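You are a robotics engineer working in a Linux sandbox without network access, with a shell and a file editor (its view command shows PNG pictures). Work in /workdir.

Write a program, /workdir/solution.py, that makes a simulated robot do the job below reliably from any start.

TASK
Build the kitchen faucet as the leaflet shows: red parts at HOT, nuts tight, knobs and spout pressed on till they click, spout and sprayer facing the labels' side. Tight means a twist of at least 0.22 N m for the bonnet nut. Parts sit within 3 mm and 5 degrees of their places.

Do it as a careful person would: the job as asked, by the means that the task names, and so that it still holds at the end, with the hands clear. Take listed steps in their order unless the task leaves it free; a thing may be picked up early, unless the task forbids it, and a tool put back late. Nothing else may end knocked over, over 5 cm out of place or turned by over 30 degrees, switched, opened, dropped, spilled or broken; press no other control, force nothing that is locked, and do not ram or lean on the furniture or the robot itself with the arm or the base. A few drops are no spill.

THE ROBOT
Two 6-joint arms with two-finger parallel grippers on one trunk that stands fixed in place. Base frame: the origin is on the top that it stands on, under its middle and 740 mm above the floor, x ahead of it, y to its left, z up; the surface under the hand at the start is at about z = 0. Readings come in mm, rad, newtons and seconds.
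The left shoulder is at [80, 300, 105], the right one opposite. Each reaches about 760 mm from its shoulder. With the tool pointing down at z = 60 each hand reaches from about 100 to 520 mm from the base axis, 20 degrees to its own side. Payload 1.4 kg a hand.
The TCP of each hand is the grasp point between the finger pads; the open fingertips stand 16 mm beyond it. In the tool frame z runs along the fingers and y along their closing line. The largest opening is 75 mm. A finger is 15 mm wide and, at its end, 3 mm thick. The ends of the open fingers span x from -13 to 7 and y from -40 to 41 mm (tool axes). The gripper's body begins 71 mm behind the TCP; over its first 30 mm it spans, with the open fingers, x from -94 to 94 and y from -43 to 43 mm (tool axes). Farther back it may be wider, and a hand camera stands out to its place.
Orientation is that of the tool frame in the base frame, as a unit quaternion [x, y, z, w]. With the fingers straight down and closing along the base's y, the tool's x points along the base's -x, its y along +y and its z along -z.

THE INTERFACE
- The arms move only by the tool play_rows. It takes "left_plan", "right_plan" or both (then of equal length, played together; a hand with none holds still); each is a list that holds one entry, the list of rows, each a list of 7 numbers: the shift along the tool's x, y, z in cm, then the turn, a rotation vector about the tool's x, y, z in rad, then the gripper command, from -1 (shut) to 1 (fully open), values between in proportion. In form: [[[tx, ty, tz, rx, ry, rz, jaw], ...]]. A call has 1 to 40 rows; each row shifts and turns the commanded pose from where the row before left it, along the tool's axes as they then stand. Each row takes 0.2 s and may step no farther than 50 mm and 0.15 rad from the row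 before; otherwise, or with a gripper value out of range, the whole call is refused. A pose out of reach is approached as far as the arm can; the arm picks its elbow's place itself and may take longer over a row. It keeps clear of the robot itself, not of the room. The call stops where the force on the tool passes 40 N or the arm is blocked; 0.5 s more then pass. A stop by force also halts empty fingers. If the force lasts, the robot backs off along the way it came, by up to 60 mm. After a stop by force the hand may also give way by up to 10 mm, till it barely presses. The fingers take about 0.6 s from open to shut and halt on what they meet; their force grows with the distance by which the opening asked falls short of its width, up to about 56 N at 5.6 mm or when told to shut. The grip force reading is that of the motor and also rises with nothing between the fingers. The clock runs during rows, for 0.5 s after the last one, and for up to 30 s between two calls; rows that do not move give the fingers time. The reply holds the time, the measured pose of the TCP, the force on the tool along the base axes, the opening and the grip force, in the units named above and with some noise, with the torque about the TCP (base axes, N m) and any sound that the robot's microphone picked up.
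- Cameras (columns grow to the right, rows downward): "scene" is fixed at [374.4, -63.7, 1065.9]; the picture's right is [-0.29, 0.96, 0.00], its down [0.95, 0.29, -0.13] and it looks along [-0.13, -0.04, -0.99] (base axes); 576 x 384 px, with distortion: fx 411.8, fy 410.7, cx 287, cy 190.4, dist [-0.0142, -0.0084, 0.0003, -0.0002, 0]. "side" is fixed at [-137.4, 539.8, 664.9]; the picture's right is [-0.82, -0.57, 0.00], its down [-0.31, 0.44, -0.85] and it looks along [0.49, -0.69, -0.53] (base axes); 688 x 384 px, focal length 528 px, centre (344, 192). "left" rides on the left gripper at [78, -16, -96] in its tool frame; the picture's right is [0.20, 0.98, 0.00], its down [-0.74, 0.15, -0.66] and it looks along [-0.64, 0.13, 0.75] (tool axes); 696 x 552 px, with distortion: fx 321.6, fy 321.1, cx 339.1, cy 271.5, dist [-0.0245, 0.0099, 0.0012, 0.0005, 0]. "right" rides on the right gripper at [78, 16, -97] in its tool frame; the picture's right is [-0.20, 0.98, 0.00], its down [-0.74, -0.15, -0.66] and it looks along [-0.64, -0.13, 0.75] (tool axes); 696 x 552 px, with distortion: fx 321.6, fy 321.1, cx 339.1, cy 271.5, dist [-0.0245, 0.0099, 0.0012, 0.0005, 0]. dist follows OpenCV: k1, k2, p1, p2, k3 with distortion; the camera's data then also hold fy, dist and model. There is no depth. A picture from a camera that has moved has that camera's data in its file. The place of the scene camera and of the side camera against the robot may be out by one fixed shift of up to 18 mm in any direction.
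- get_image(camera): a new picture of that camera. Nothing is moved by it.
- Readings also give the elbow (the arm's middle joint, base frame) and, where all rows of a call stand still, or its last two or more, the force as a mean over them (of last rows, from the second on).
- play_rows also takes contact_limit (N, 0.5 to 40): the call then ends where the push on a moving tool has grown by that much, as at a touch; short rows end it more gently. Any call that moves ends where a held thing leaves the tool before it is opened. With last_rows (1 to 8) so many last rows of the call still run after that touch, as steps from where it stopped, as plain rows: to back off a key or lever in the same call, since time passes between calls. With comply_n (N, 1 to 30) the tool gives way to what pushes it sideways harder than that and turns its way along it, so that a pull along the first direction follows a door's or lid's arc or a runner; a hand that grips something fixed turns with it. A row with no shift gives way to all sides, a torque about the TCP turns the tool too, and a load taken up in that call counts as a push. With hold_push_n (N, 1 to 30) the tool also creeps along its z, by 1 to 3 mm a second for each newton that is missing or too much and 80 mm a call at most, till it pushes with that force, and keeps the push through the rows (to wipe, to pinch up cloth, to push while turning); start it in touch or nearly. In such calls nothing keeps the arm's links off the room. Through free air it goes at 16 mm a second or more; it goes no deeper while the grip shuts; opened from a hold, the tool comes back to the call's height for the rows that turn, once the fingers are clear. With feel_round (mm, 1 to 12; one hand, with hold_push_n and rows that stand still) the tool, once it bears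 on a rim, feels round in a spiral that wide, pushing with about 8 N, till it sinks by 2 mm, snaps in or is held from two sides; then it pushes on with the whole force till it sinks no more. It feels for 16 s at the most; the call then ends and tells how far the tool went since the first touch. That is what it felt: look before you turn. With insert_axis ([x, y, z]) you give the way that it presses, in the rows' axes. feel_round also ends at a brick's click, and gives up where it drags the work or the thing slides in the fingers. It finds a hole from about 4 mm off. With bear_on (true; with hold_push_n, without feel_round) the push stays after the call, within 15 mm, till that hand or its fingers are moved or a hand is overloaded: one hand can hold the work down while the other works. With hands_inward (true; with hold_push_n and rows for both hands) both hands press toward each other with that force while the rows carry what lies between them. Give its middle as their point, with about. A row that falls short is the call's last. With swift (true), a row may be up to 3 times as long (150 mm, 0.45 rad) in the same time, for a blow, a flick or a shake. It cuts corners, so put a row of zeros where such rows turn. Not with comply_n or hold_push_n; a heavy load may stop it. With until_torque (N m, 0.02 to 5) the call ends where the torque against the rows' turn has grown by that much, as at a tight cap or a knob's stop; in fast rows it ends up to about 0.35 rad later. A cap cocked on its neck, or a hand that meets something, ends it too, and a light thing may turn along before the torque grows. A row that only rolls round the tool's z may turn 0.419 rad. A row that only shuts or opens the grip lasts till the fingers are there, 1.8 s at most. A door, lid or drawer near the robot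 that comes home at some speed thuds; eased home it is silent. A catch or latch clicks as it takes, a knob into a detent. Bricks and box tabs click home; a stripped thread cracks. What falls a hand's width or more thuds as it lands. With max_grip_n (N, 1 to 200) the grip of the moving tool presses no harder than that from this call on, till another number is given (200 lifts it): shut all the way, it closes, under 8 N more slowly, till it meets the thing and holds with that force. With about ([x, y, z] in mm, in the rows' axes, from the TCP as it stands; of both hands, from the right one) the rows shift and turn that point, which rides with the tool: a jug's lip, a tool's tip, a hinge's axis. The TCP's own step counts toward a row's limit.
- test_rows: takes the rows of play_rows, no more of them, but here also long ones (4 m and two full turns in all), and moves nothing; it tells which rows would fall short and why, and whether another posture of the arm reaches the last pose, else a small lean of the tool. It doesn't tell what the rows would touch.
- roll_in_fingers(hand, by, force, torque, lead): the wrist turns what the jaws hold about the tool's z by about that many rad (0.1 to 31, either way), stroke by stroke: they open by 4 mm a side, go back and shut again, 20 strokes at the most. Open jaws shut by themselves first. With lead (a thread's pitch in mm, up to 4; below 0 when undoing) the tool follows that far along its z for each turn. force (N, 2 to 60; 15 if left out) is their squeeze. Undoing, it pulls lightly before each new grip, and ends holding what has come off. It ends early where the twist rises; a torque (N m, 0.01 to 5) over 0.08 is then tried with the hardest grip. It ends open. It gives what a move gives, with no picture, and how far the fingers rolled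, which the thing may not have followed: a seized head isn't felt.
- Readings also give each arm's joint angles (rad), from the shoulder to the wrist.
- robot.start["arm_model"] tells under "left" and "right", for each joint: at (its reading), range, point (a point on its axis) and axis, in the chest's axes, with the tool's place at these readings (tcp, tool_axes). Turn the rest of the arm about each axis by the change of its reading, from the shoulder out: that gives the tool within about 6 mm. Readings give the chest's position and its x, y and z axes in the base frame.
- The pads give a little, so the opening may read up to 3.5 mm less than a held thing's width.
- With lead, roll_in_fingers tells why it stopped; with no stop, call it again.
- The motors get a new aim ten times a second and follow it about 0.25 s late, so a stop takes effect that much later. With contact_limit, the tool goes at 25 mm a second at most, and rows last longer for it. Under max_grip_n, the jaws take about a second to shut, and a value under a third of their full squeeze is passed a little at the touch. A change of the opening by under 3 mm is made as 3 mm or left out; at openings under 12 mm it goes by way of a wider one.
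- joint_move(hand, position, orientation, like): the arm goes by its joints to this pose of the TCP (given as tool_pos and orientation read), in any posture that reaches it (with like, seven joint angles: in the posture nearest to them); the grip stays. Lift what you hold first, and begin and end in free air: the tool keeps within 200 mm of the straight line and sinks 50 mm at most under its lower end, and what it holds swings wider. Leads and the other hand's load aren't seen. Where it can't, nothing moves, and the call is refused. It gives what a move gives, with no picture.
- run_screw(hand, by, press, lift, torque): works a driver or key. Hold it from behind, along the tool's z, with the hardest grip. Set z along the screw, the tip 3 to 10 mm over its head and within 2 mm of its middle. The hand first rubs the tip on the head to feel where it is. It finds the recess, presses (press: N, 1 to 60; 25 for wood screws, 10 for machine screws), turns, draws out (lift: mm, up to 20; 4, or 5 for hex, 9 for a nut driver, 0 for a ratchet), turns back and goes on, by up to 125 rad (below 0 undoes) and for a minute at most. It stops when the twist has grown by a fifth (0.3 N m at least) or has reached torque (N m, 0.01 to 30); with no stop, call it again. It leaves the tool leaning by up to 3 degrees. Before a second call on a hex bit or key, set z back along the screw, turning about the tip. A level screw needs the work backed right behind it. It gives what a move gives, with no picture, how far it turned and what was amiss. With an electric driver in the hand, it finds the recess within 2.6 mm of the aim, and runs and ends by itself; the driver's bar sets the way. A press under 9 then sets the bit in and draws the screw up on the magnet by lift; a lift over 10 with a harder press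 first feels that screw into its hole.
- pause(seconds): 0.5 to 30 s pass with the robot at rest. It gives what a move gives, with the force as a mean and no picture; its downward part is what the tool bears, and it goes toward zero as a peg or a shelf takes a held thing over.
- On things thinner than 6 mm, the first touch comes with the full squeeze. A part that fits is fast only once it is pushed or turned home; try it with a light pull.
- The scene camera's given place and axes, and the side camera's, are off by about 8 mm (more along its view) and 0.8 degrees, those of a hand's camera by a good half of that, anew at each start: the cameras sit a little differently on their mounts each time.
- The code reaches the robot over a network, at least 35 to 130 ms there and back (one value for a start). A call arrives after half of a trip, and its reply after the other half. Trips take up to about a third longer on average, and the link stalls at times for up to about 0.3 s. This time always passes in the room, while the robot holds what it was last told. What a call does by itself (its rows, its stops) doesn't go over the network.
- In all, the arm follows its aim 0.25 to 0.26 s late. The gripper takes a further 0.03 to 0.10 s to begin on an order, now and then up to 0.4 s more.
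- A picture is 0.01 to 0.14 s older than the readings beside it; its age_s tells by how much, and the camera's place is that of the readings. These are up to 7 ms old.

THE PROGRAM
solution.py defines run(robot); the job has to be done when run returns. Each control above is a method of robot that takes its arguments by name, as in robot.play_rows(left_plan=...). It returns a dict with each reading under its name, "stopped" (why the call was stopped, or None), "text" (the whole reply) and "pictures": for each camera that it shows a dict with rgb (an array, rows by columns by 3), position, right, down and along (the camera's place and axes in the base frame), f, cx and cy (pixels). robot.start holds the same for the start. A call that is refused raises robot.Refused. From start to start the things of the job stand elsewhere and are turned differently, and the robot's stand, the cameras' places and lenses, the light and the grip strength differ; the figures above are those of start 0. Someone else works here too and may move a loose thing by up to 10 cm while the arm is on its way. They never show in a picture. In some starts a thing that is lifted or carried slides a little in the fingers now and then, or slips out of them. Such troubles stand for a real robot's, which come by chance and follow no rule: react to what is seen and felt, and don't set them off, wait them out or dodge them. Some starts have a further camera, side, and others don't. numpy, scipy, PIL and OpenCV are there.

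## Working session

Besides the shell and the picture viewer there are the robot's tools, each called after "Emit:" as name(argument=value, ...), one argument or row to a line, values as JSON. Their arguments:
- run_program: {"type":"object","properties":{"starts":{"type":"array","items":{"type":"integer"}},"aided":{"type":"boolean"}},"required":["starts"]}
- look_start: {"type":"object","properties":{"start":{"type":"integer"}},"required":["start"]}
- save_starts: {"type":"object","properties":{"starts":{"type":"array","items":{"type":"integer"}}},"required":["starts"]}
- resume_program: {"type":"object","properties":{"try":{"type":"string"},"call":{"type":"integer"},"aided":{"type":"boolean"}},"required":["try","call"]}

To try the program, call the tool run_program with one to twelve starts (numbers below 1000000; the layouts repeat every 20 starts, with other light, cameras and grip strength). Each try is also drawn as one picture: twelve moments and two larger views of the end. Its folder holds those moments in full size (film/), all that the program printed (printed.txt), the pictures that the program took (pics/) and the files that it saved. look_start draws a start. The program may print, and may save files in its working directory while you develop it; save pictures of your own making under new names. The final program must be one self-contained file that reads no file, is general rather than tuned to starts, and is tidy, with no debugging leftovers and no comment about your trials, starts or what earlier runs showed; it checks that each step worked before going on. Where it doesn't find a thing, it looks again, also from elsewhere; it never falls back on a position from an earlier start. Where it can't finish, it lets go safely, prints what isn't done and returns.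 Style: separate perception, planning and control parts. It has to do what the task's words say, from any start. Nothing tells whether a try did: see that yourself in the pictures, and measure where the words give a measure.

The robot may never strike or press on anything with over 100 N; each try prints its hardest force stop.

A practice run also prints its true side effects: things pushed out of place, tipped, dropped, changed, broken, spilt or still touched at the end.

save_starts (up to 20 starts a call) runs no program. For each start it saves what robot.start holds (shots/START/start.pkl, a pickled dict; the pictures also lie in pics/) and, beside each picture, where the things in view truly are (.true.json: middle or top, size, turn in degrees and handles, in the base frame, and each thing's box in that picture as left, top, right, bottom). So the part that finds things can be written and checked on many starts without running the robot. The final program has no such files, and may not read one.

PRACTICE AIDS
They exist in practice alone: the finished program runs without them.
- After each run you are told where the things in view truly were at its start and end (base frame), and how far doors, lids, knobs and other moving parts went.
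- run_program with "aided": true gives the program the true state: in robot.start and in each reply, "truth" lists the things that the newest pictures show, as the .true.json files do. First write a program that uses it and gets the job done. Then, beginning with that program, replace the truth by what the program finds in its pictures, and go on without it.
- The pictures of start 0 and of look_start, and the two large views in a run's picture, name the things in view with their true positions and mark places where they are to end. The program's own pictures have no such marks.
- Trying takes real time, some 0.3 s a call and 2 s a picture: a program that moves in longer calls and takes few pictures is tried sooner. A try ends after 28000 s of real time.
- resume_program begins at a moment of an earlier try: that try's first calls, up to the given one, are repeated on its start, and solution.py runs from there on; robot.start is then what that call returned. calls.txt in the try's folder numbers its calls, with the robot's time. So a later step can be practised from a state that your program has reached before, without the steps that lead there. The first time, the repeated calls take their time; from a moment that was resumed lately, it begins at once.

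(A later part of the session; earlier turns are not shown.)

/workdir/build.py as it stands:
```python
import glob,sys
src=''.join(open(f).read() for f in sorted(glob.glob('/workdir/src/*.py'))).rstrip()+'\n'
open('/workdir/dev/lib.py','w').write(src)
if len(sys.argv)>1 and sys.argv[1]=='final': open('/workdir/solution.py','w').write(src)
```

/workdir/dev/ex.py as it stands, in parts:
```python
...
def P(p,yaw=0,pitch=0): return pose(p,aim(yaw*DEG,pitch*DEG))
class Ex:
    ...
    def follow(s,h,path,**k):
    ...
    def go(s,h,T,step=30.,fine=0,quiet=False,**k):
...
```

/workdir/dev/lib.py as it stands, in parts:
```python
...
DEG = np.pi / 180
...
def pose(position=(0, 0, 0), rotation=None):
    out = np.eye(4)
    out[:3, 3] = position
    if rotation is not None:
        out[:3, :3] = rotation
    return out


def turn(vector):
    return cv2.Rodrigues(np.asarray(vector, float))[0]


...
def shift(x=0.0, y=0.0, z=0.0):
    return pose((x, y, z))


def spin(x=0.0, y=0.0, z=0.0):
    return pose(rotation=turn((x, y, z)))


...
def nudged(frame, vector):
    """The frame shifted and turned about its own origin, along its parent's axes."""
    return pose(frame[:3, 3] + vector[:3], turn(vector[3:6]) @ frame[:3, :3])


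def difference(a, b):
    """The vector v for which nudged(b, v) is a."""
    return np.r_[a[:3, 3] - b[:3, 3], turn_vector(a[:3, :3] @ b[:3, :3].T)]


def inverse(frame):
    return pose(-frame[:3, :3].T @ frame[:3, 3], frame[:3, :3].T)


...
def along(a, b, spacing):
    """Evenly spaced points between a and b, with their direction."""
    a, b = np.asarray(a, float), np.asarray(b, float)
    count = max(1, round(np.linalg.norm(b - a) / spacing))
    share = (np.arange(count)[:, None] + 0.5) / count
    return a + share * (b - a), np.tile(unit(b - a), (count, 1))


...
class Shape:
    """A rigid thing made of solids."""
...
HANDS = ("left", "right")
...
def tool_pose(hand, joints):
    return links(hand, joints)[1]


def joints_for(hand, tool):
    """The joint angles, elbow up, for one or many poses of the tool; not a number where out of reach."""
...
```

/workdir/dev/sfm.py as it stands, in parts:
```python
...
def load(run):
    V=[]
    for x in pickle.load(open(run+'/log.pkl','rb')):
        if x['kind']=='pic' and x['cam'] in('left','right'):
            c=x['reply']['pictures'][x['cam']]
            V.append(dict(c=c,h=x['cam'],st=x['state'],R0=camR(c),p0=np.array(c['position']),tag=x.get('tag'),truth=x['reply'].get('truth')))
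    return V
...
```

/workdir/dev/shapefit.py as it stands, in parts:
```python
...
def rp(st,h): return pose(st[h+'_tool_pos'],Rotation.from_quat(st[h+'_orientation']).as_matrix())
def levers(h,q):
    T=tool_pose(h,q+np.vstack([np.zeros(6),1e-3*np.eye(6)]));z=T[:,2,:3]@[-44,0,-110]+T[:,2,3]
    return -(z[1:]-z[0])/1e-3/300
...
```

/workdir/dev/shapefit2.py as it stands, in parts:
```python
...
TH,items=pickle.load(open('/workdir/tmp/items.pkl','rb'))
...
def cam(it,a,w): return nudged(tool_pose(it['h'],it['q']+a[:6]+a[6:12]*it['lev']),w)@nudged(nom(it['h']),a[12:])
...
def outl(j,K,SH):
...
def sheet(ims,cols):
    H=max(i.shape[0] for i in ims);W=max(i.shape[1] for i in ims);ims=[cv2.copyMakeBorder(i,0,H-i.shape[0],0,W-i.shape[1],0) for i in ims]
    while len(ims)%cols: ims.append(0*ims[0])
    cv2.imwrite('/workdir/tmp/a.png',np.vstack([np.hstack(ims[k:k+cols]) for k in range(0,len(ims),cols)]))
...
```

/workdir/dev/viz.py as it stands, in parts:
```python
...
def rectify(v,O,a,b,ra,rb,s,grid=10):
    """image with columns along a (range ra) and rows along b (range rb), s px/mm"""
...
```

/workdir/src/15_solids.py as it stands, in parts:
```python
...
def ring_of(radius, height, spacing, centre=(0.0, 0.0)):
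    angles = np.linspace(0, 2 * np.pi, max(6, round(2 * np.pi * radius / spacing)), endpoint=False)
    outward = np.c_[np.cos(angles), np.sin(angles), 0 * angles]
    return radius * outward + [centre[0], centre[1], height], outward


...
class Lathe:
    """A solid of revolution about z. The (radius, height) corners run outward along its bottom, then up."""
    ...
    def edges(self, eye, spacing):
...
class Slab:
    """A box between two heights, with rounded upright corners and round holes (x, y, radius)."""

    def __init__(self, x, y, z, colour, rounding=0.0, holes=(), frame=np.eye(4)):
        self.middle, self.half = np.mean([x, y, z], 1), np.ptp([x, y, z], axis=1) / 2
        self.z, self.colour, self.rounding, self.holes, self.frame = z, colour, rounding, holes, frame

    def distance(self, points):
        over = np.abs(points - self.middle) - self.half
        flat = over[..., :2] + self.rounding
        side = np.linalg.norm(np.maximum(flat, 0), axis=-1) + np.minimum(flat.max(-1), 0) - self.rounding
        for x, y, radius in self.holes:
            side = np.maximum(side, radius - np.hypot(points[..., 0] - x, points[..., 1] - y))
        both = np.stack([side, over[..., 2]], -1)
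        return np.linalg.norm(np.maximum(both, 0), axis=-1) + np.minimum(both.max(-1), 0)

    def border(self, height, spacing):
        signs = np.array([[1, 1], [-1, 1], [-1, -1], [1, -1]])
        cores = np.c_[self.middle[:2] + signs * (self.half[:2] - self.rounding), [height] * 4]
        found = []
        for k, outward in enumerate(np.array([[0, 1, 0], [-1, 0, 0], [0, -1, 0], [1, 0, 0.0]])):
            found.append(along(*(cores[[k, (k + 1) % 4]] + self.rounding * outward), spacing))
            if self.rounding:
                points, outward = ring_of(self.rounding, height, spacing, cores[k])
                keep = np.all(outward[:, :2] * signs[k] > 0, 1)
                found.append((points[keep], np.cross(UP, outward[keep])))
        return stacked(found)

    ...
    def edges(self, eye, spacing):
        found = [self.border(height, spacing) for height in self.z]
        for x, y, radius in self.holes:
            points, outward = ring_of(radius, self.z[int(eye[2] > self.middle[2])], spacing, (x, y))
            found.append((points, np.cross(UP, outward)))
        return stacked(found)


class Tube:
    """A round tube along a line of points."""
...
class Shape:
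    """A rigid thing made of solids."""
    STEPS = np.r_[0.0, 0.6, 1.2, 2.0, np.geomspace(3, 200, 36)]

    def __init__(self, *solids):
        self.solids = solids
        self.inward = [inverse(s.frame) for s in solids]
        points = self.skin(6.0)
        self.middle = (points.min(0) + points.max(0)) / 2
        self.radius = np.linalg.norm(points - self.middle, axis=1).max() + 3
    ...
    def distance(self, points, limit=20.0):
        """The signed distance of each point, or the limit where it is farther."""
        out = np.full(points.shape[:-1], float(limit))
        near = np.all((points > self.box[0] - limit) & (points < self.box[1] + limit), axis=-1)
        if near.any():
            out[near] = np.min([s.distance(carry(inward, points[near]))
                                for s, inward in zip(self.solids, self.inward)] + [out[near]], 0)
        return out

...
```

View /workdir/tmp/a.png

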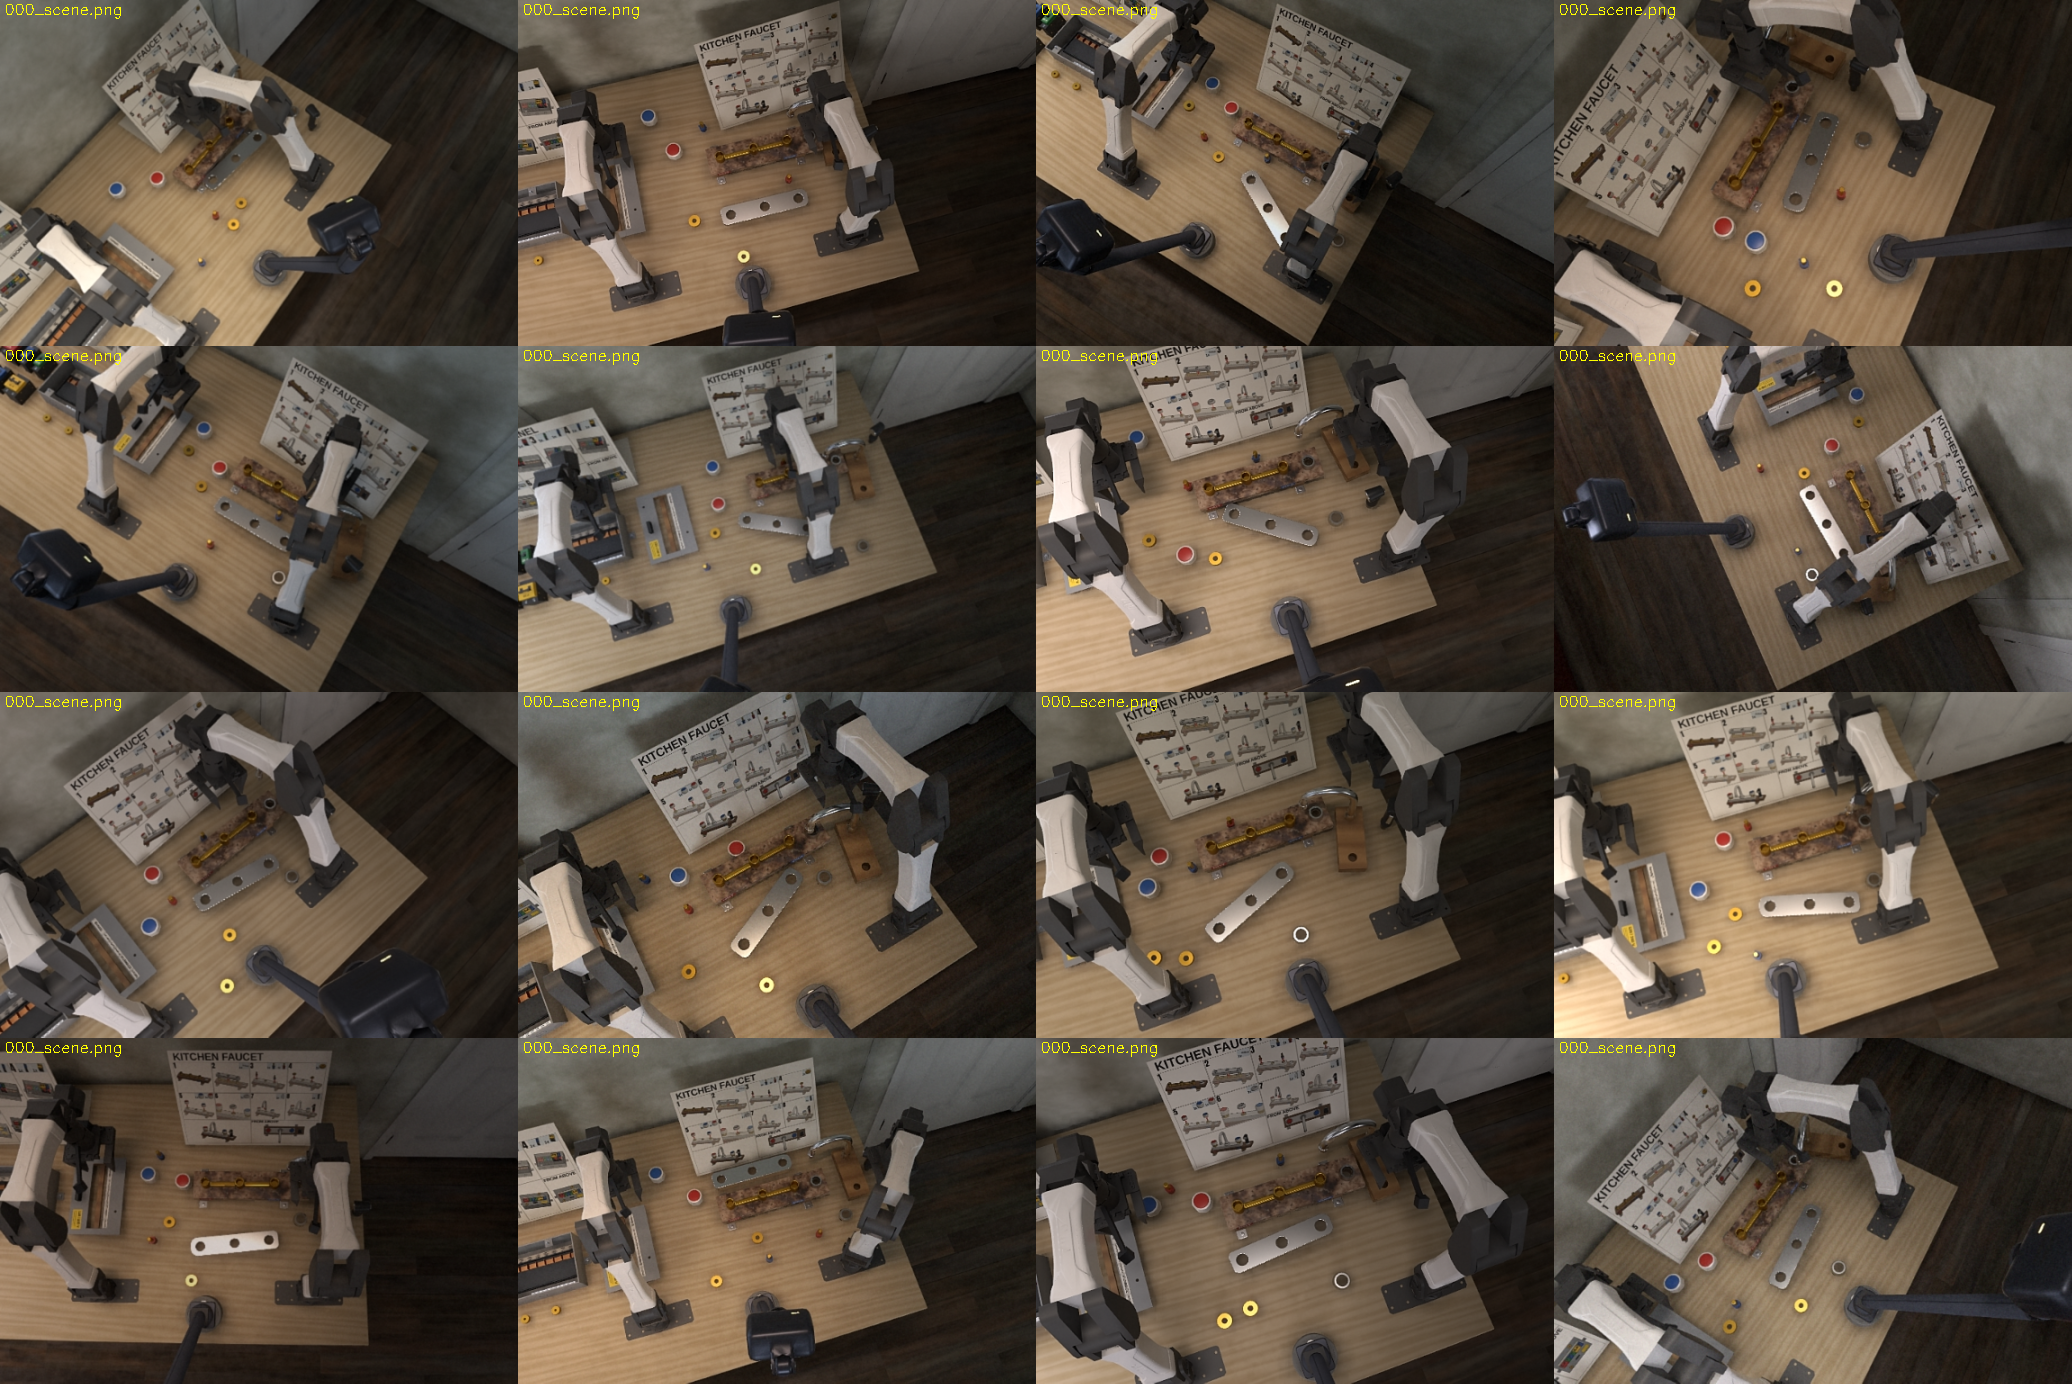

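```bash
cd /workdir/dev; python3 - <<'E'
from shapefit2 import *
# regress per-picture camera error on the last direction of each joint
logs={r:pickle.load(open(f'/workdir/runs/{r}/log.pkl','rb')) for r in {it['run'] for it in items}}
K=kit(S['p']);SH={k:Shape(*v) for k,v in K.items()}
rows=[]
for j,it in enumerate(items):
    h=it['h'];play=np.zeros(6);qp=None;n=-1
    for x in logs[it['run']]:
        if x['kind']=='rows':
            q=np.array(x['reply'][h+'_joint angles'])[[0,1,3,4,5,6]]*([1]*6)
            q=joints_for(h,rp(x['reply'],h))
            if qp is not None: play=np.clip(play+(q-qp)/0.01,-1,1)
            qp=q
        elif x['cam'] in HANDS:
            n+=1
            if n==it['i']: break
    cnt=sum(len(o.points) for o in outl(j,K,SH) if tn[o.k]=='body')
    if h=='right' and cnt>150:
        T=tool_pose(h,it['q']);J=np.array([difference(tool_pose(h,it['q']+e),T) for e in 1e-5*np.eye(6)]).T/1e-5
        rows.append((j,S['W'][j],J,play,it['lev']));print(j,it['q'],S['W'][j][:3],S['W'][j][3:]/DEG,play)
w=np.r_[1,1,1,200,200,200]
y=np.concatenate([r[1]*w for r in rows]);A=np.vstack([np.c_[r[2]*r[3],r[2],r[2]*r[4],np.eye(6)]*w[:,None] for r in rows])
for cols in (slice(6,None),slice(None)):
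    c=np.linalg.lstsq(A[:,cols],y,rcond=1e-6)[0];print(y.std(),(y-A[:,cols]@c).std(),c[:6]/DEG)
E
```

```text
0 [0.22 0.31 1.36 1.39 1.59 0.23] [-0.09 -0.55 -0.07] [ 0.06  0.03 -0.1 ] [ 1. -1.  1. -1.  1.  1.]
1 [0.25 0.21 1.49 1.43 1.59 0.25] [ 0.34 -0.66 -0.02] [-0.08 -0.04 -0.12] [ 1.   -1.    1.    1.    0.92  1.  ]
2 [0.45 0.29 1.38 1.47 1.57 0.45] [ 0.62 -0.56  0.23] [-0.06 -0.12 -0.07] [ 1.    1.   -1.    1.   -0.78  1.  ]
3 [0.45 0.3  1.54 1.31 1.57 0.45] [ 0.3  -0.09  0.54] [-0.07 -0.07  0.01] [ 0.97  1.    1.   -1.   -0.69  1.  ]
4 [0.45 0.53 1.15 1.47 1.57 0.45] [ 1.06 -0.74  0.43] [-0.06 -0.16 -0.16] [ 1.    1.   -1.    1.   -0.77  1.  ]
5 [ 0.54  0.57  1.07  1.5   1.57 -0.23] [ 0.61 -0.5   0.08] [ 0.03 -0.06 -0.16] [ 1.    1.   -1.    1.   -0.98 -1.  ]
6 [ 0.61  0.49  1.2   1.46  1.57 -0.96] [-0.02 -0.42 -0.27] [ 0.01 -0.   -0.11] [ 1.   -1.    1.   -1.   -0.84 -1.  ]
7 [ 0.63  0.35  1.35  1.44  1.57 -1.64] [ 0.23 -0.65 -0.38] [-0.06 -0.04 -0.23] [ 1.   -1.    1.   -1.   -0.53 -1.  ]
8 [ 0.57  0.52  1.13  1.48  1.57 -0.49] [-0.07  0.69  0.03] [ 0.05 -0.02  0.16] [-1.    1.   -1.    1.   -0.64  1.  ]
9 [0.53 0.15 1.59 0.98 1.64 0.16] [-0.29  0.22 -0.02] [0.   0.02 0.11] [-1. -1.  1. -1.  1.  1.]
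10 [ 0.56 -0.39  2.26  0.49  1.72  0.16] [-0.19 -0.21 -0.44] [-0.07  0.03 -0.02] [ 1.   -1.    1.   -1.    1.    0.95]
11 [ 0.58 -0.55  2.41  0.57  1.97  0.43] [0.24 0.05 0.05] [-0.09  0.05  0.01] [ 1. -1.  1.  1.  1.  1.]
12 [ 0.48 -0.3   1.83  1.15  1.82  0.43] [-0.33  0.76 -0.12] [0.02 0.04 0.19] [-1.    1.   -1.    1.   -1.    0.74]
13 [0.35 0.05 1.3  1.3  1.74 0.31] [-0.25  0.43  0.21] [0.05 0.05 0.13] [-1.  1. -1.  1. -1. -1.]
14 [0.51 0.12 1.59 1.43 1.58 0.5 ] [ 0.52 -0.33  0.09] [-0.06 -0.11 -0.1 ] [ 1.  1.  1.  1. -1.  1.]
15 [0.77 0.19 1.64 1.32 1.56 0.26] [ 0.66 -0.35  0.08] [-0.12 -0.09 -0.13] [ 1.  1.  1. -1. -1. -1.]
16 [0.88 0.64 1.01 1.49 1.56 0.18] [ 0.98 -0.09  0.28] [ 0.02 -0.11 -0.18] [ 1.  1. -1.  1. -1. -1.]
18 [0.46 0.54 1.11 1.47 1.57 0.45] [0.01 0.2  0.1 ] [-0.09 -0.03  0.14] [-1.   -1.    1.    1.   -0.48  1.  ]
19 [0.29 0.4  1.36 1.39 1.57 0.82] [0.17 0.89 0.27] [-0.08 -0.02  0.27] [-1.   -1.    1.   -1.   -0.67  1.  ]
20 [0.26 0.31 1.49 1.34 1.57 1.31] [ 0.    0.47 -0.08] [-0.04  0.03  0.13] [-1.   -1.    1.   -1.   -0.66  1.  ]
21 [0.22 0.31 1.35 1.39 1.59 0.23] [-0.3   0.67  0.06] [0.03 0.05 0.11] [-1.   -0.46 -1.    1.    1.   -1.  ]
22 [0.11 0.2  1.51 1.23 1.34 0.15] [-0.36  0.12  0.15] [-0.08  0.02  0.06] [-1. -1.  1. -1. -1. -1.]
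23 [0.35 0.29 1.39 1.37 1.86 0.31] [-0.32 -0.28  0.2 ] [ 0.1   0.02 -0.12] [ 1.  1. -1.  1.  1.  1.]
24 [0.23 0.32 1.34 1.39 1.6  0.24] [-0.28  0.39  0.11] [-0.01  0.01  0.07] [-1.  1. -1.  1. -1. -1.]
41 [-0.25 -0.15  2.23  1.07  1.57 -0.25] [-0.23  0.34 -0.28] [ 0.18 -0.03 -0.08] [-0.72  1.    1.   -1.    0.85 -0.92]
43 [0.17 0.31 1.37 1.39 1.58 0.16] [ 0.02 -0.26  0.03] [ 0.11  0.06 -0.08] [0. 0. 0. 0. 0. 0.]
44 [0.26 0.13 1.58 1.35 1.59 0.25] [ 0.01 -0.18  0.03] [ 0.05  0.01 -0.08] [ 1.   -1.    1.   -1.    0.53  1.  ]
45 [ 0.33 -0.17  1.87  1.22  1.82  0.82] [-0.29 -0.21 -0.14] [ 0.04  0.06 -0.06] [ 1. -1.  1. -1.  1.  1.]
46 [ 0.27 -0.    1.74  1.17  2.03  1.07] [-0.31  0.84 -0.37] [0.05 0.05 0.15] [-1.  1. -1. -1.  1.  1.]
47 [0.14 0.27 1.49 1.17 2.05 1.12] [-0.55  0.47 -0.24] [0.03 0.02 0.1 ] [-1.  1. -1. -1.  1.  1.]
48 [0.29 0.32 1.2  1.43 2.24 1.27] [-0.45 -0.19 -0.01] [ 0.04  0.07 -0.08] [ 1.  1. -1.  1.  1.  1.]
52 [-0.68 -0.92  2.31  0.83  1.31 -0.19] [0.08 0.3  1.47] [-0.09 -0.3   0.1 ] [-1. -1.  1. -1. -1. -1.]
54 [ 0.26 -0.43  1.86  1.27  1.61  0.08] [-0.08 -0.02 -0.23] [ 0.01  0.02 -0.04] [1. 1. 1. 1. 1. 1.]
55 [ 0.69 -0.03  1.84  1.33  1.58 -0.  ] [ 0.47 -0.4  -0.04] [-0.05 -0.12 -0.13] [ 1.  1. -1.  1. -1. -1.]
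56 [ 0.83 -0.07  1.87  1.34  1.57 -0.74] [ 0.23  0.01 -0.61] [-0.03 -0.   -0.11] [ 1. -1.  1.  1. -1. -1.]
57 [ 0.94 -0.17  2.2   1.11  1.57 -1.34] [ 0.04 -0.24 -0.4 ] [-0.11 -0.06 -0.09] [ 0.99 -1.    1.   -0.68 -1.   -1.  ]
0.36454739138182224 0.3329324456389571 [-0.12 -0.06  0.51 -0.04 -0.12 -0.05]
0.36454739138182224 0.22861190192287112 [-0.1  -0.02 -0.01 -0.01 -0.03 -0.03]
```

```bash
cd /workdir/dev; python3 - <<'E'
from shapefit import *
L=pickle.load(open('/workdir/runs/008_start0/log.pkl','rb'));qp={}
for x in L:
    if x['kind']=='rows':
        h=x['h'];q=joints_for(h,rp(x['reply'],h));qc=joints_for(h,x['cmd']);r=x['rows'][-1]
        prev=x['cmd']@inverse(pose(np.array(r[:3])*10,turn(r[3:6])));dq=qc-joints_for(h,prev)
        qr=np.array(x['reply'][h+'_joint angles'])
        print(h[0],'step',(dq*1000).round().astype(int),'lag',((qc-q)*1000).round().astype(int),'lev',levers(h,q)[1:5],x['reply'][h+'_finger_gap'],((qr[[0,1,3,4,5,6]]-q)*1000).round().astype(int))
E
```

```text
r step [ 58 -45  17 -10  11  56] lag [ 2 -7 -5  2  6  8] lev [ 1.13  0.87  0.03 -0.  ] 75.0 [ 1  0  0 -1  1  0]
r step [ 49 -86 101 -14   4  48] lag [ 3 -9  6 -4  9  9] lev [ 0.99  0.87  0.03 -0.  ] 75.0 [ 0 -1  1 -1  2  2]
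r step [ 23 -54  48 -11  57 121] lag [ 6 -9  9 -5  9  9] lev [ 0.78  0.93  0.1  -0.05] 75.0 [1 0 0 0 1 0]
r step [-15  53 -45  -4  52  68] lag [-6  6 -7 -8  9  2] lev [ 0.93  0.93  0.1  -0.08] 75.0 [ 2 -2  1 -2  2  1]
r step [-36  96 -94   9   5  25] lag [-2 11  0 -9  4  7] lev [ 1.16  0.93  0.09 -0.08] 75.0 [ 0  1 -1  1 -1 -1]
r step [  52   27 -116  104   65   50] lag [  0   7 -12   6   5   0] lev [ 1.15  0.88  0.07 -0.11] 75.0 [-1 -1  1  0  1  2]
r step [ 22 -84  -4  31 -42 -99] lag [ 2  1  2  7 -7 -6] lev [ 0.61  0.92  0.24 -0.07] 75.0 [ 1  1  0  2 -1  0]
r step [-97  91 -96  44 -52 -82] lag [ -7   7 -15  13  -7  -5] lev [0.85 0.91 0.23 0.01] 75.0 [-2  0  0  0 -3 -2]
r step [  42  100 -108   -5   60   81] lag [ -1  17 -22  -2   9   2] lev [ 1.09  0.93  0.25 -0.02] 75.0 [-1  2 -3  2  0  0]
r step [-114 -121   76   17 -109  -92] lag [-5 -3  8  2 -6 -7] lev [0.47 1.01 0.33 0.02] 75.0 [ 1 -1 -2  0  1  0]
r step [-33 -85 146 -86 -31 -13] lag [ -8  -7  16 -13 -12  -3] lev [0.41 1.11 0.34 0.03] 75.0 [ 2 -1  1 -1  1  2]
r step [  -7  195 -316  169  -10  -59] lag [ -5  15 -21  11 -12  -8] lev [1.26 0.92 0.19 0.1 ] 75.0 [ 1  0  0 -1 -1 -1]
r step [ 35  -8 104 -95  31  26] lag [  5  -7   8 -10   9  10] lev [1.28 1.03 0.19 0.08] 75.0 [ 0  1 -2  0 -1 -1]
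r step [ -28   99 -262  166  -26  -22] lag [ -5  -7  33 -25 -12  -2] lev [1.26 0.83 0.19 0.1 ] 75.0 [-1  0  1 -2  0  2]
r step [119 -89  34  19 114 112] lag [ 0 -8 19  2  5  6] lev [0.47 0.97 0.33 0.02] 75.0 [ 0  0  0  0  1 -1]
r step [105  65  11  -5 -10  26] lag [-7  2  8 -2 -8 -5] lev [ 0.6   0.97  0.19 -0.01] 75.0 [-2 -2  2 -1 -3 -1]
r step [ 60  83 -21   9 -17 -25] lag [ 0  2 -3  2 -4 -7] lev [ 0.81  0.84  0.   -0.  ] 75.0 [ 0  1  0  0  1 -1]
r step [ 15 -12  11   1   0 -95] lag [ -2  -8  10   1  -4 -11] lev [ 0.78  0.84  0.   -0.  ] 75.0 [-1  0  0  1 -1 -2]
r step [  15  -13   51  -38    0 -101] lag [-1 -9  7  0 -2 -8] lev [ 0.68  0.82 -0.   -0.  ] 75.0 [-1  1  0  1  0  0]
r step [-1 -6  5  0 -2 -6] lag [-2 -6  7 -2  0  1] lev [ 0.67  0.82 -0.    0.  ] 75.0 [ 1 -2  0  0  2  0]
r step [   0   39   65 -103    1    3] lag [-2  8  2 -4  1  6] lev [0.67 0.77 0.   0.  ] 75.0 [ 0  0  1 -1 -1  2]
r step [-2  6  1 -3  1  4] lag [-2  5  2 -4  0  5] lev [ 0.67  0.77 -0.   -0.  ] 75.0 [ 1  0 -1  0  0  1]
r step [-1 -1  0 -1  0  1] lag [ 0  2  3 -3  2  6] lev [ 0.67  0.77 -0.    0.  ] 75.0 [ 0  0  0 -2  0  1]
r step [0 0 0 0 0 0] lag [-2  1  3 -4  0  0] lev [ 0.67  0.77 -0.   -0.  ] 53.5 [ 0  0  0 -1  0 -1]
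r step [   1   -4 -104  107    0   -1] lag [  2  -9 -10   2   1  -1] lev [ 0.67  0.83 -0.01  0.  ] 53.5 [0 2 1 0 1 1]
r step [-22  59 -81  22   0  94] lag [ -4   7 -15   7   2   7] lev [ 0.97  0.84 -0.    0.  ] 53.5 [-1 -1  0  0  0  0]
r step [  2  -7 -18 -34  -2  94] lag [ -2 -13 -14  -6  -3   5] lev [1.08 0.94 0.13 0.02] 53.5 [ 0  0  0  0 -1 -1]
r step [ -23  -64   79 -128  -40   34] lag [ -4  -1  -3 -26  -8   3] lev [0.78 1.19 0.38 0.03] 53.5 [ 0 -1  2 -2  2  1]
l step [   3 -130   68   -4   30   66] lag [-1 -1  3 -5  5  4] lev [ 0.74  0.96  0.14 -0.02] 75.0 [  38    0    1    0 -210 -611]
l step [-18  32 -18 -15  75  64] lag [ -4   9 -13   3   9  10] lev [ 0.83  1.02  0.19 -0.13] 75.0 [  387     0    -1    -1 -1858 -1795]
r step [ -11  -22  117 -220   -9   60] lag [ -2  -4  -3 -24  -4  -1] lev [ 0.7   1.25  0.41 -0.01] 53.5 [ 2  0  0 -1  2  0]
```

```bash
cd /workdir; python3 - <<'E'
import pickle,sys,numpy as np
sys.path.insert(0,'dev')
from shapefit import *
for s in range(0,60,4):
    d=pickle.load(open(f'shots/{s}/start.pkl','rb'));o=[]
    for h in HANDS:
        q=np.array(d[h+'_joint angles'])[[0,1,3,4,5,6]]
        if h=='left': q=q*[-1,1,1,1,-1,-1]+[0,0,0,0,np.pi,0]
        o+=[d[h+'_tool_pos'],(tool_pose(h,q)[:3,3]-d[h+'_tool_pos']).round(1).tolist()]
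    print(s,d['chest position'],np.array(d['chest axes']).ravel()[[1,2,5]],o,list(d['pictures']))
E
cat > solution.py <<'E'
import sys; sys.path.insert(0,'/workdir/dev')
from ex import *
def Q(e): return np.array(e.last['right_joint angles'])[[0,1,3,4,5,6]]
def run(robot):
    e=Ex(robot);r='right'
    e.go(r,nudged(e.cmd[r],[0,0,20,0,0,0]))
    e.go(r,P([300,-250,170],0,10))
    q=joints_for(r,e.cmd[r])
    def to(qq,tag,hold=0):
        e.follow(r,[tool_pose(r,x) for x in qq]+[tool_pose(r,qq[-1])]*hold);print(tag,((qq[-1]-q)*1000).round().astype(int),'pos',((Q(e)-q)*1000).round().astype(int),'lag',((qq[-1]-Q(e))*1000).round().astype(int))
    s=np.array([1,1,-1,1,1,1])
    for a in (20,30,30,26,22,18,14,10,6,2,-2,-6,-10,-30): to([q+s*a/1000],'a')
    to([q-s*.03],'wait',10)
    to([q+s*a/1000 for a in (16,-13,10,-7,4,-2,0)],'dither')
    to([q-s*.03],'a')
    to([q+s*a/1000 for a in (20,20,-16,-16,12,12,-9,-9,6,6,-3,-3,0)],'dither2')
E
```

```text
0 [-0.1, -0.0, 105.1] [0. 0. 0.] [[397.7, 295.6, 114.8], [-0.2, -0.2, 0.2], [397.1, -296.3, 120.7], [0.4, -0.1, -0.0]] ['scene', 'right', 'left', 'side']
4 [0.1, 0.0, 105.1] [0. 0. 0.] [[398.1, 295.5, 117.0], [-0.0, -0.1, -0.1], [302.8, -296.7, 128.2], [-0.2, 0.2, -0.3]] ['scene', 'right', 'left', 'side']
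8 [-0.1, 0.1, 105.1] [0. 0. 0.] [[397.3, 295.8, 125.4], [0.4, -0.4, 0.1], [306.9, -296.4, 125.7], [-0.2, -0.2, -0.0]] ['scene', 'right', 'left', 'side']
12 [-0.0, -0.0, 105.0] [0. 0. 0.] [[397.0, 295.8, 117.2], [-0.3, -0.0, -0.5], [397.8, -298.2, 122.2], [-0.1, 0.4, -0.4]] ['scene', 'right', 'left', 'side']
16 [0.0, -0.1, 105.1] [0. 0. 0.] [[397.1, 295.9, 123.2], [0.3, 0.2, 0.3], [305.9, -296.9, 125.7], [0.3, 0.4, 0.1]] ['scene', 'right', 'left', 'side']
20 [0.1, -0.0, 105.1] [0. 0. 0.] [[397.5, 295.6, 114.6], [-0.0, -0.2, 0.4], [397.1, -296.6, 120.9], [0.4, 0.2, -0.2]] ['scene', 'right', 'left', 'side']
24 [0.0, 0.0, 104.9] [0. 0. 0.] [[397.9, 295.4, 117.1], [-0.1, 0.0, -0.6], [302.9, -296.7, 128.1], [0.2, 0.0, -0.2]] ['scene', 'right', 'left', 'side']
28 [-0.1, -0.1, 105.2] [0. 0. 0.] [[396.8, 295.7, 125.3], [-0.0, -0.3, 0.0], [306.4, -296.7, 125.6], [0.2, 0.1, 0.0]] ['scene', 'right', 'left', 'side']
32 [0.1, -0.1, 105.0] [0. 0. 0.] [[397.0, 295.9, 115.1], [-0.3, -0.1, -0.1], [398.8, -298.1, 120.2], [-0.0, -0.1, -0.2]] ['scene', 'right', 'left', 'side']
36 [-0.1, 0.0, 105.0] [0. 0. 0.] [[396.7, 296.0, 123.5], [0.0, -0.6, -0.3], [306.1, -296.6, 125.6], [-0.4, 0.1, -0.2]] ['scene', 'right', 'left', 'side']
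40 [-0.1, 0.1, 105.2] [0. 0. 0.] [[397.4, 295.7, 114.9], [0.1, 0.1, 0.1], [396.7, -296.2, 120.7], [-0.1, 0.1, -0.2]] ['scene', 'right', 'left', 'side']
44 [-0.1, 0.1, 105.2] [0. 0. 0.] [[398.1, 295.6, 117.1], [-0.0, -0.2, -0.4], [303.3, -296.8, 128.2], [0.3, 0.2, 0.1]] ['scene', 'right', 'left', 'side']
48 [-0.0, 0.1, 105.0] [0. 0. 0.] [[397.2, 295.7, 125.2], [0.5, -0.3, 0.3], [306.6, -296.8, 125.5], [0.0, 0.2, 0.1]] ['scene', 'right', 'left', 'side']
52 [-0.0, 0.1, 105.0] [0. 0. 0.] [[396.7, 296.0, 115.0], [0.0, -0.2, 0.1], [398.7, -298.1, 120.1], [0.1, -0.1, -0.1]] ['scene', 'right', 'left', 'side']
56 [-0.0, 0.1, 105.2] [0. 0. 0.] [[396.9, 296.0, 123.2], [0.1, 0.1, -0.1], [306.1, -296.7, 125.5], [-0.1, 0.2, 0.1]] ['scene', 'right', 'left', 'side']
```

Emit:
run_program(
  starts=[0,7],
)

```text
start 0: the program ran to its end; ended at 23 s after 20 calls; force stops 0; side effects: none; picture: runs/009_start0/film.png
truly, at the start (base frame, mm): deck plate middle [219.0, -155.0, 13.0], turned 130.0 degrees; red cartridge middle [63.0, -55.0, 27.0], turned 13.0 degrees; blue cartridge middle [349.0, 22.0, 27.0], turned -97.0 degrees; spout ring middle [233.0, -355.0, 8.0], turned -36.0 degrees; side sprayer middle [457.0, -458.0, 60.0], turned 77.0 degrees; bonnet nut middle [249.0, 62.0, 6.0], turned -86.0 degrees; red knob middle [441.0, -144.0, 19.0], turned -178.0 degrees; bonnet nut middle [363.0, 127.0, 6.0], turned -76.0 degrees; blue knob middle [452.0, 14.0, 19.0], turned 61.0 degrees; spout middle [352.0, -420.0, 101.0], turned 162.0 degrees; panel cover middle [345.0, 245.0, 30.0], turned -180.0 degrees; cover rest middle [345.0, 245.0, 9.0], turned -90.0 degrees; faucet leaflet middle [615.0, -228.0, 133.0], turned -91.0 degrees; parts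 holder middle [281.0, -461.0, 15.0], turned -108.0 degrees; panel leaflet middle [614.0, 520.0, 133.0], turned -90.0 degrees
truly, at the end (base frame, mm): deck plate middle [219.0, -155.0, 13.0], turned 130.0 degrees; red cartridge middle [63.0, -55.0, 27.0], turned 13.0 degrees; blue cartridge middle [349.0, 22.0, 27.0], turned -97.0 degrees; spout ring middle [233.0, -355.0, 8.0], turned -36.0 degrees; side sprayer middle [457.0, -458.0, 60.0], turned 77.0 degrees; bonnet nut middle [249.0, 62.0, 6.0], turned -86.0 degrees; red knob middle [441.0, -144.0, 19.0], turned -178.0 degrees; bonnet nut middle [363.0, 127.0, 6.0], turned -76.0 degrees; blue knob middle [452.0, 14.0, 19.0], turned 61.0 degrees; spout middle [352.0, -420.0, 101.0], turned 162.0 degrees; panel cover middle [345.0, 245.0, 30.0], turned -180.0 degrees; cover rest middle [345.0, 245.0, 9.0], turned -90.0 degrees; parts holder middle [281.0, -461.0, 15.0], turned -108.0 degrees; panel leaflet middle [614.0, 520.0, 133.0], turned -90.0 degrees; faucet leaflet middle [615.0, -228.0, 133.0], turned -91.0 degrees
right [ 397.1 -296.3  140.7] err [-0.7  0.2  2.5] [ 0.   -0.34  0.11] F [-4.2, -0.4, -1.6] gap 75.0
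right [ 300. -250.  170.] err [1.3 0.2 1.9] [0.46 0.36 0.04] F [2.6, 0.3, 1.5] gap 75.0
a [ 20  20 -20  20  20  20] pos [ 14  16 -19  22  14  15] lag [ 6  4 -1 -2  6  5]
a [ 30  30 -30  30  30  30] pos [ 26  29 -30  29  23  22] lag [4 1 0 1 7 8]
a [ 30  30 -30  30  30  30] pos [ 28  30 -31  32  24  25] lag [ 2  0  1 -2  6  5]
a [ 26  26 -26  26  26  26] pos [ 24  30 -31  32  24  24] lag [ 2 -4  5 -6  2  2]
a [ 22  22 -22  22  22  22] pos [ 26  30 -31  29  24  25] lag [-4 -8  9 -7 -2 -3]
a [ 18  18 -18  18  18  18] pos [ 24  30 -30  29  24  24] lag [ -6 -12  12 -11  -6  -6]
a [ 14  14 -14  14  14  14] pos [ 15  27 -26  25  17  18] lag [ -1 -13  12 -11  -3  -4]
a [ 10  10 -10  10  10  10] pos [ 12  25 -25  24  17  17] lag [ -2 -15  15 -14  -7  -7]
a [ 6  6 -6  6  6  6] pos [  8  18 -16  13   9   8] lag [ -2 -12  10  -7  -3  -2]
a [ 2  2 -2  2  2  2] pos [  3  16 -14  13   9   3] lag [ -1 -14  12 -11  -7  -1]
a [-2 -2  2 -2 -2 -2] pos [ 0  8 -5  4  3  3] lag [ -2 -10   7  -6  -5  -5]
a [-6 -6  6 -6 -6 -6] pos [ 0  8 -5  4  3  3] lag [ -6 -14  11 -10  -9  -9]
a [-10 -10  10 -10 -10 -10] pos [-9 -1  3 -6 -4 -9] lag [-1 -9  7 -4 -6 -1]
a [-30 -30  30 -30 -30 -30] pos [-25 -17  19 -22 -23 -27] lag [ -5 -13  11  -8  -7  -3]
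wait [-30 -30  30 -30 -30 -30] pos [-25 -17  19 -24 -23 -27] lag [ -5 -13  11  -6  -7  -3]
dither [0 0 0 0 0 0] pos [ 0  2  2  1  0 -1] lag [ 0 -2 -2 -1  0  1]
a [-30 -30  30 -30 -30 -30] pos [-25 -20  23 -27 -23 -27] lag [ -5 -10   7  -3  -7  -3]
dither2 [0 0 0 0 0 0] pos [-2 -1  3 -4 -4 -1] lag [ 2  1 -3  4  4  1]

start 7: the program ran to its end; ended at 23 s after 20 calls; force stops 0; side effects: none; picture: runs/009_start7/film.png
truly, at the start (base frame, mm): deck plate middle [230.0, -209.0, 13.0], turned 64.0 degrees; red cartridge middle [431.0, -298.0, 27.0], turned 175.0 degrees; blue cartridge middle [162.0, 53.0, 27.0], turned -27.0 degrees; spout ring middle [73.0, -462.0, 8.0], turned -96.0 degrees; side sprayer middle [424.0, -627.0, 60.0], turned -159.0 degrees; bonnet nut middle [109.0, -97.0, 6.0], turned 112.0 degrees; red knob middle [355.0, -42.0, 19.0], turned -84.0 degrees; bonnet nut middle [266.0, -2.0, 6.0], turned 82.0 degrees; blue knob middle [491.0, -58.0, 19.0], turned 115.0 degrees; spout middle [374.0, -484.0, 101.0], turned 173.0 degrees; panel cover middle [345.0, 145.0, 30.0], turned -180.0 degrees; cover rest middle [345.0, 145.0, 9.0], turned -90.0 degrees; faucet leaflet middle [614.0, -325.0, 133.0], turned -90.0 degrees; panel leaflet middle [614.0, 420.0, 133.0], turned -90.0 degrees; parts holder middle [312.0, -537.0, 15.0], turned -97.0 degrees
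truly, at the end (base frame, mm): deck plate middle [230.0, -209.0, 13.0], turned 64.0 degrees; red cartridge middle [431.0, -298.0, 27.0], turned 175.0 degrees; blue cartridge middle [162.0, 53.0, 27.0], turned -27.0 degrees; spout ring middle [73.0, -462.0, 8.0], turned -96.0 degrees; side sprayer middle [424.0, -627.0, 60.0], turned -159.0 degrees; bonnet nut middle [109.0, -97.0, 6.0], turned 112.0 degrees; red knob middle [355.0, -42.0, 19.0], turned -84.0 degrees; bonnet nut middle [266.0, -2.0, 6.0], turned 82.0 degrees; blue knob middle [491.0, -58.0, 19.0], turned 115.0 degrees; spout middle [374.0, -484.0, 101.0], turned 173.0 degrees; panel cover middle [345.0, 145.0, 30.0], turned -180.0 degrees; cover rest middle [345.0, 145.0, 9.0], turned -90.0 degrees; panel leaflet middle [614.0, 420.0, 133.0], turned -90.0 degrees; faucet leaflet middle [614.0, -325.0, 133.0], turned -90.0 degrees; parts holder middle [312.0, -537.0, 15.0], turned -97.0 degrees
right [ 396.7 -296.3  141.7] err [-0.9  0.3 -0.2] [-0.   -0.11 -0.  ] F [-4.2, 0.2, -2.6] gap 75.0
right [ 300. -250.  170.] err [ 2.2 -0.6 -1.2] [0.11 0.24 0.01] F [1.8, -0.7, 2.0] gap 75.0
a [ 20  20 -20  20  20  20] pos [ 15  20 -18  20  17  17] lag [ 5  0 -2  0  3  3]
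a [ 30  30 -30  30  30  30] pos [ 22  20 -18  20  21  18] lag [  8  10 -12  10   9  12]
a [ 30  30 -30  30  30  30] pos [ 22  20 -18  20  21  18] lag [  8  10 -12  10   9  12]
a [ 26  26 -26  26  26  26] pos [ 24  23 -18  20  21  20] lag [ 2  3 -8  6  5  6]
a [ 22  22 -22  22  22  22] pos [ 22  23 -18  20  21  20] lag [ 0 -1 -4  2  1  2]
a [ 18  18 -18  18  18  18] pos [ 21  23 -18  20  19  18] lag [-3 -5  0 -2 -1  0]
a [ 14  14 -14  14  14  14] pos [ 19  22 -18  15  17  18] lag [-5 -8  4 -1 -3 -4]
a [ 10  10 -10  10  10  10] pos [ 19  22 -18  15  17  18] lag [ -9 -12   8  -5  -7  -8]
a [ 6  6 -6  6  6  6] pos [ 12  18 -12  10  12  15] lag [ -6 -12   6  -4  -6  -9]
a [ 2  2 -2  2  2  2] pos [  8  18 -12  10  12  11] lag [ -6 -16  10  -8 -10  -9]
a [-2 -2  2 -2 -2 -2] pos [ 3  4 -4  3  5  3] lag [-5 -6  6 -5 -7 -5]
a [-6 -6  6 -6 -6 -6] pos [ 1  4 -4  3  2  3] lag [ -7 -10  10  -9  -8  -9]
a [-10 -10  10 -10 -10 -10] pos [-7 -5  7 -8 -4 -6] lag [-3 -5  3 -2 -6 -4]
a [-30 -30  30 -30 -30 -30] pos [-28 -20  21 -22 -26 -25] lag [ -2 -10   9  -8  -4  -5]
wait [-30 -30  30 -30 -30 -30] pos [-28 -20  21 -20 -26 -25] lag [ -2 -10   9 -10  -4  -5]
dither [0 0 0 0 0 0] pos [ 3 -1  2 -1  2  3] lag [-3  1 -2  1 -2 -3]
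a [-30 -30  30 -30 -30 -30] pos [-25 -18  23 -25 -24 -27] lag [ -5 -12   7  -5  -6  -3]
dither2 [0 0 0 0 0 0] pos [ 3  6 -4  1  2 -1] lag [-3 -6  4 -1 -2  1]
```

```bash
cd /workdir
python3 - <<'E'
import re
s=open('src/15_solids.py').read()
s=s.replace('''    def border(self, height, spacing):
        signs = np.array([[1, 1], [-1, 1], [-1, -1], [1, -1]])
        cores = np.c_[self.middle[:2] + signs * (self.half[:2] - self.rounding), [height] * 4]
        found = []''','''    def cores(self, height):
        return np.c_[self.middle[:2] + self.SIGNS * (self.half[:2] - self.rounding), [height] * 4]

    def border(self, height, spacing):
        cores, found = self.cores(height), []''').replace("outward[:, :2] * signs[k]","outward[:, :2] * self.SIGNS[k]")
s=s.replace('''round holes (x, y, radius)."""
''','''round holes (x, y, radius)."""
    SIGNS = np.array([[1, 1], [-1, 1], [-1, -1], [1, -1]])
''')
s=s.replace('''        for x, y, radius in self.holes:
            points, outward = ring_of(radius, self.z[''','''        if not self.rounding:
            found += [along(low, high, spacing) for low, high in zip(*map(self.cores, self.z))]
        for x, y, radius in self.holes:
            points, outward = ring_of(radius, self.z[''')
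s=s.replace('''    """A rigid thing made of solids."""''','''    """A rigid thing made of solids; those without a colour only stand in the way and show no edges."""''')
s=s.replace('''for s, inward in zip(self.solids, self.inward)]
        points, directions''','''
                 for s, inward in zip(self.solids, self.inward) if s.colour]
        points, directions''').replace("spacing)) \n","spacing))\n")
open('src/15_solids.py','w').write(s)
E
cat > src/20_kit.py <<'E'


# ======================================================================================
# The kit. The body's frame lies on the table under the middle socket; +y is HOT, the labels face -x.
# ======================================================================================

STONE_TOP, PLATE_TOP, SOCKET_TOP, GUIDE_TOP = 43.7, 68.2, 78.0, 58.0
VALVE_Y = {"red": 101.6, "blue": -101.6}
GUIDE_Y = -172.1


def socket(y):
    return Lathe([(0, STONE_TOP), (13.3, STONE_TOP), (13.3, 77.2), (12.5, SOCKET_TOP), (11, SOCKET_TOP), (10.2, 77.2),
                  (10.2, 52), (0, 52)], "brass", shift(y=y))


def cartridge(colour):
    return Shape(Lathe([(0, 0), (9.8, 0), (9.8, 25.5), (0, 25.5)], colour),
                 Slab((-1.9, 1.9), (-12.7, 12.7), (21, 25.3), colour),
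                 Lathe([(0, 25.4), (5.9, 25.4), (5.9, 51.8), (4.8, 53.3), (0, 53.3)], "brass"))


def knob(colour):
    return Shape(Lathe([(6, 0), (19.9, 0), (23.6, 5.9), (23.8, 27.2), (22.5, 32.9), (18.9, 33.2), (0, 33.2), (0, 24),
                        (6, 24)], "white"),
                 Lathe([(0, 33), (18.9, 33), (18.8, 33.9), (0, 35.5)], colour))


def gooseneck():
    angles = np.linspace(0, np.pi, 19)
    arc = np.c_[60 * (np.cos(angles) - 1), 0 * angles, 118 + 60 * np.sin(angles)]
    return Tube(np.vstack([[0, 0, 51], arc, [-120, 0, 114]]), 9.4, "chrome")


BODY = Shape(Slab((-42, 42), (-205, 140), (24.4, STONE_TOP), "stone"),
             socket(0), *map(socket, VALVE_Y.values()),
             Lathe([(11, STONE_TOP), (20.9, STONE_TOP), (17, GUIDE_TOP), (13.4, GUIDE_TOP), (11, 54)], "chrome",
                   shift(y=GUIDE_Y)),
             *[Slab((-42.1, -41), (y - 20, y + 20), (26.7, 40.9), colour) for colour, y in VALVE_Y.items()],
             Slab((-6.5, 6.5), (-90, 90), (STONE_TOP, 56), None),
             *[Slab((-42, 42), (y - 11, y + 11), (0, 24.4), None) for y in (-142, 112)],
             *[Slab((-66, 66), (y - 12, y + 12), (0, 5), None) for y in (-142, 112)])
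PLATE = Shape(Slab((-26.8, 26.8), (-129, 129), (0, 24.4), "chrome", 14, [(0, y, 14.3) for y in (-101.6, 0, 101.6)]))
NUT = Shape(Lathe([(13.5, 0), (17.2, 0), (17.2, 11), (16.9, 11.5), (6.6, 11.5), (6.6, 9), (13.5, 9)], "brass"))
RING = Shape(Lathe([(14.1, 0), (21.6, 0), (22, 8.3), (17.9, 14.6), (14.1, 14.6)], "chrome"))
SPOUT = Shape(Lathe([(0, 0), (9.8, 0), (9.8, 24.5), (0, 24.5)], "brass"),
              Lathe([(0, 24.5), (13.2, 24.5), (13.2, 43.7), (9.7, 50.5), (0, 50.5)], "chrome"), gooseneck(),
              Lathe([(0, 103), (11, 103), (11, 118), (0, 118)], "chrome", shift(x=-120)))
SPRAYER = Shape(Lathe([(0, 0), (10.1, 0), (10.1, 28.4), (15, 28.4), (15, 33.9), (13.2, 39.8), (14.5, 101), (0, 101)],
                      "black"),
                Lathe([(0, -27.4), (16.7, -27.4), (12.5, 12.5), (0, 12.5)], "black",
                      shift(z=104.2) @ spin(y=79 * DEG)),
                Slab((15, 18.2), (-4.9, 4.9), (61.3, 104.7), "chrome"))
HOLDER_HOLE = 55.0
HOLDER = Shape(Slab((-35, 35), (-85, 85), (0, 29.5), "wood", 0, [(0, y, 11.2) for y in (-HOLDER_HOLE, HOLDER_HOLE)]))
E
cat > /tmp/t.py <<'E'
import sys;sys.path.insert(0,'/workdir/dev')
from shapefit2 import *
from viz import rectify
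ims=[]
for j in (0,55,54):
    it=items[j];C=cam(it,S['A'][it['h']],S['W'][j]);ims.append(rectify(dict(p=C[:3,3],R=C[:3,:3],c=it['c']),[375,-195.25,2],[0,-1,0],[-1,0,0],(-170,230),(20,90),4,10))
sheet(ims,1)
E
python3 build.py; python3 /tmp/t.py
```

```text
(no output)
```

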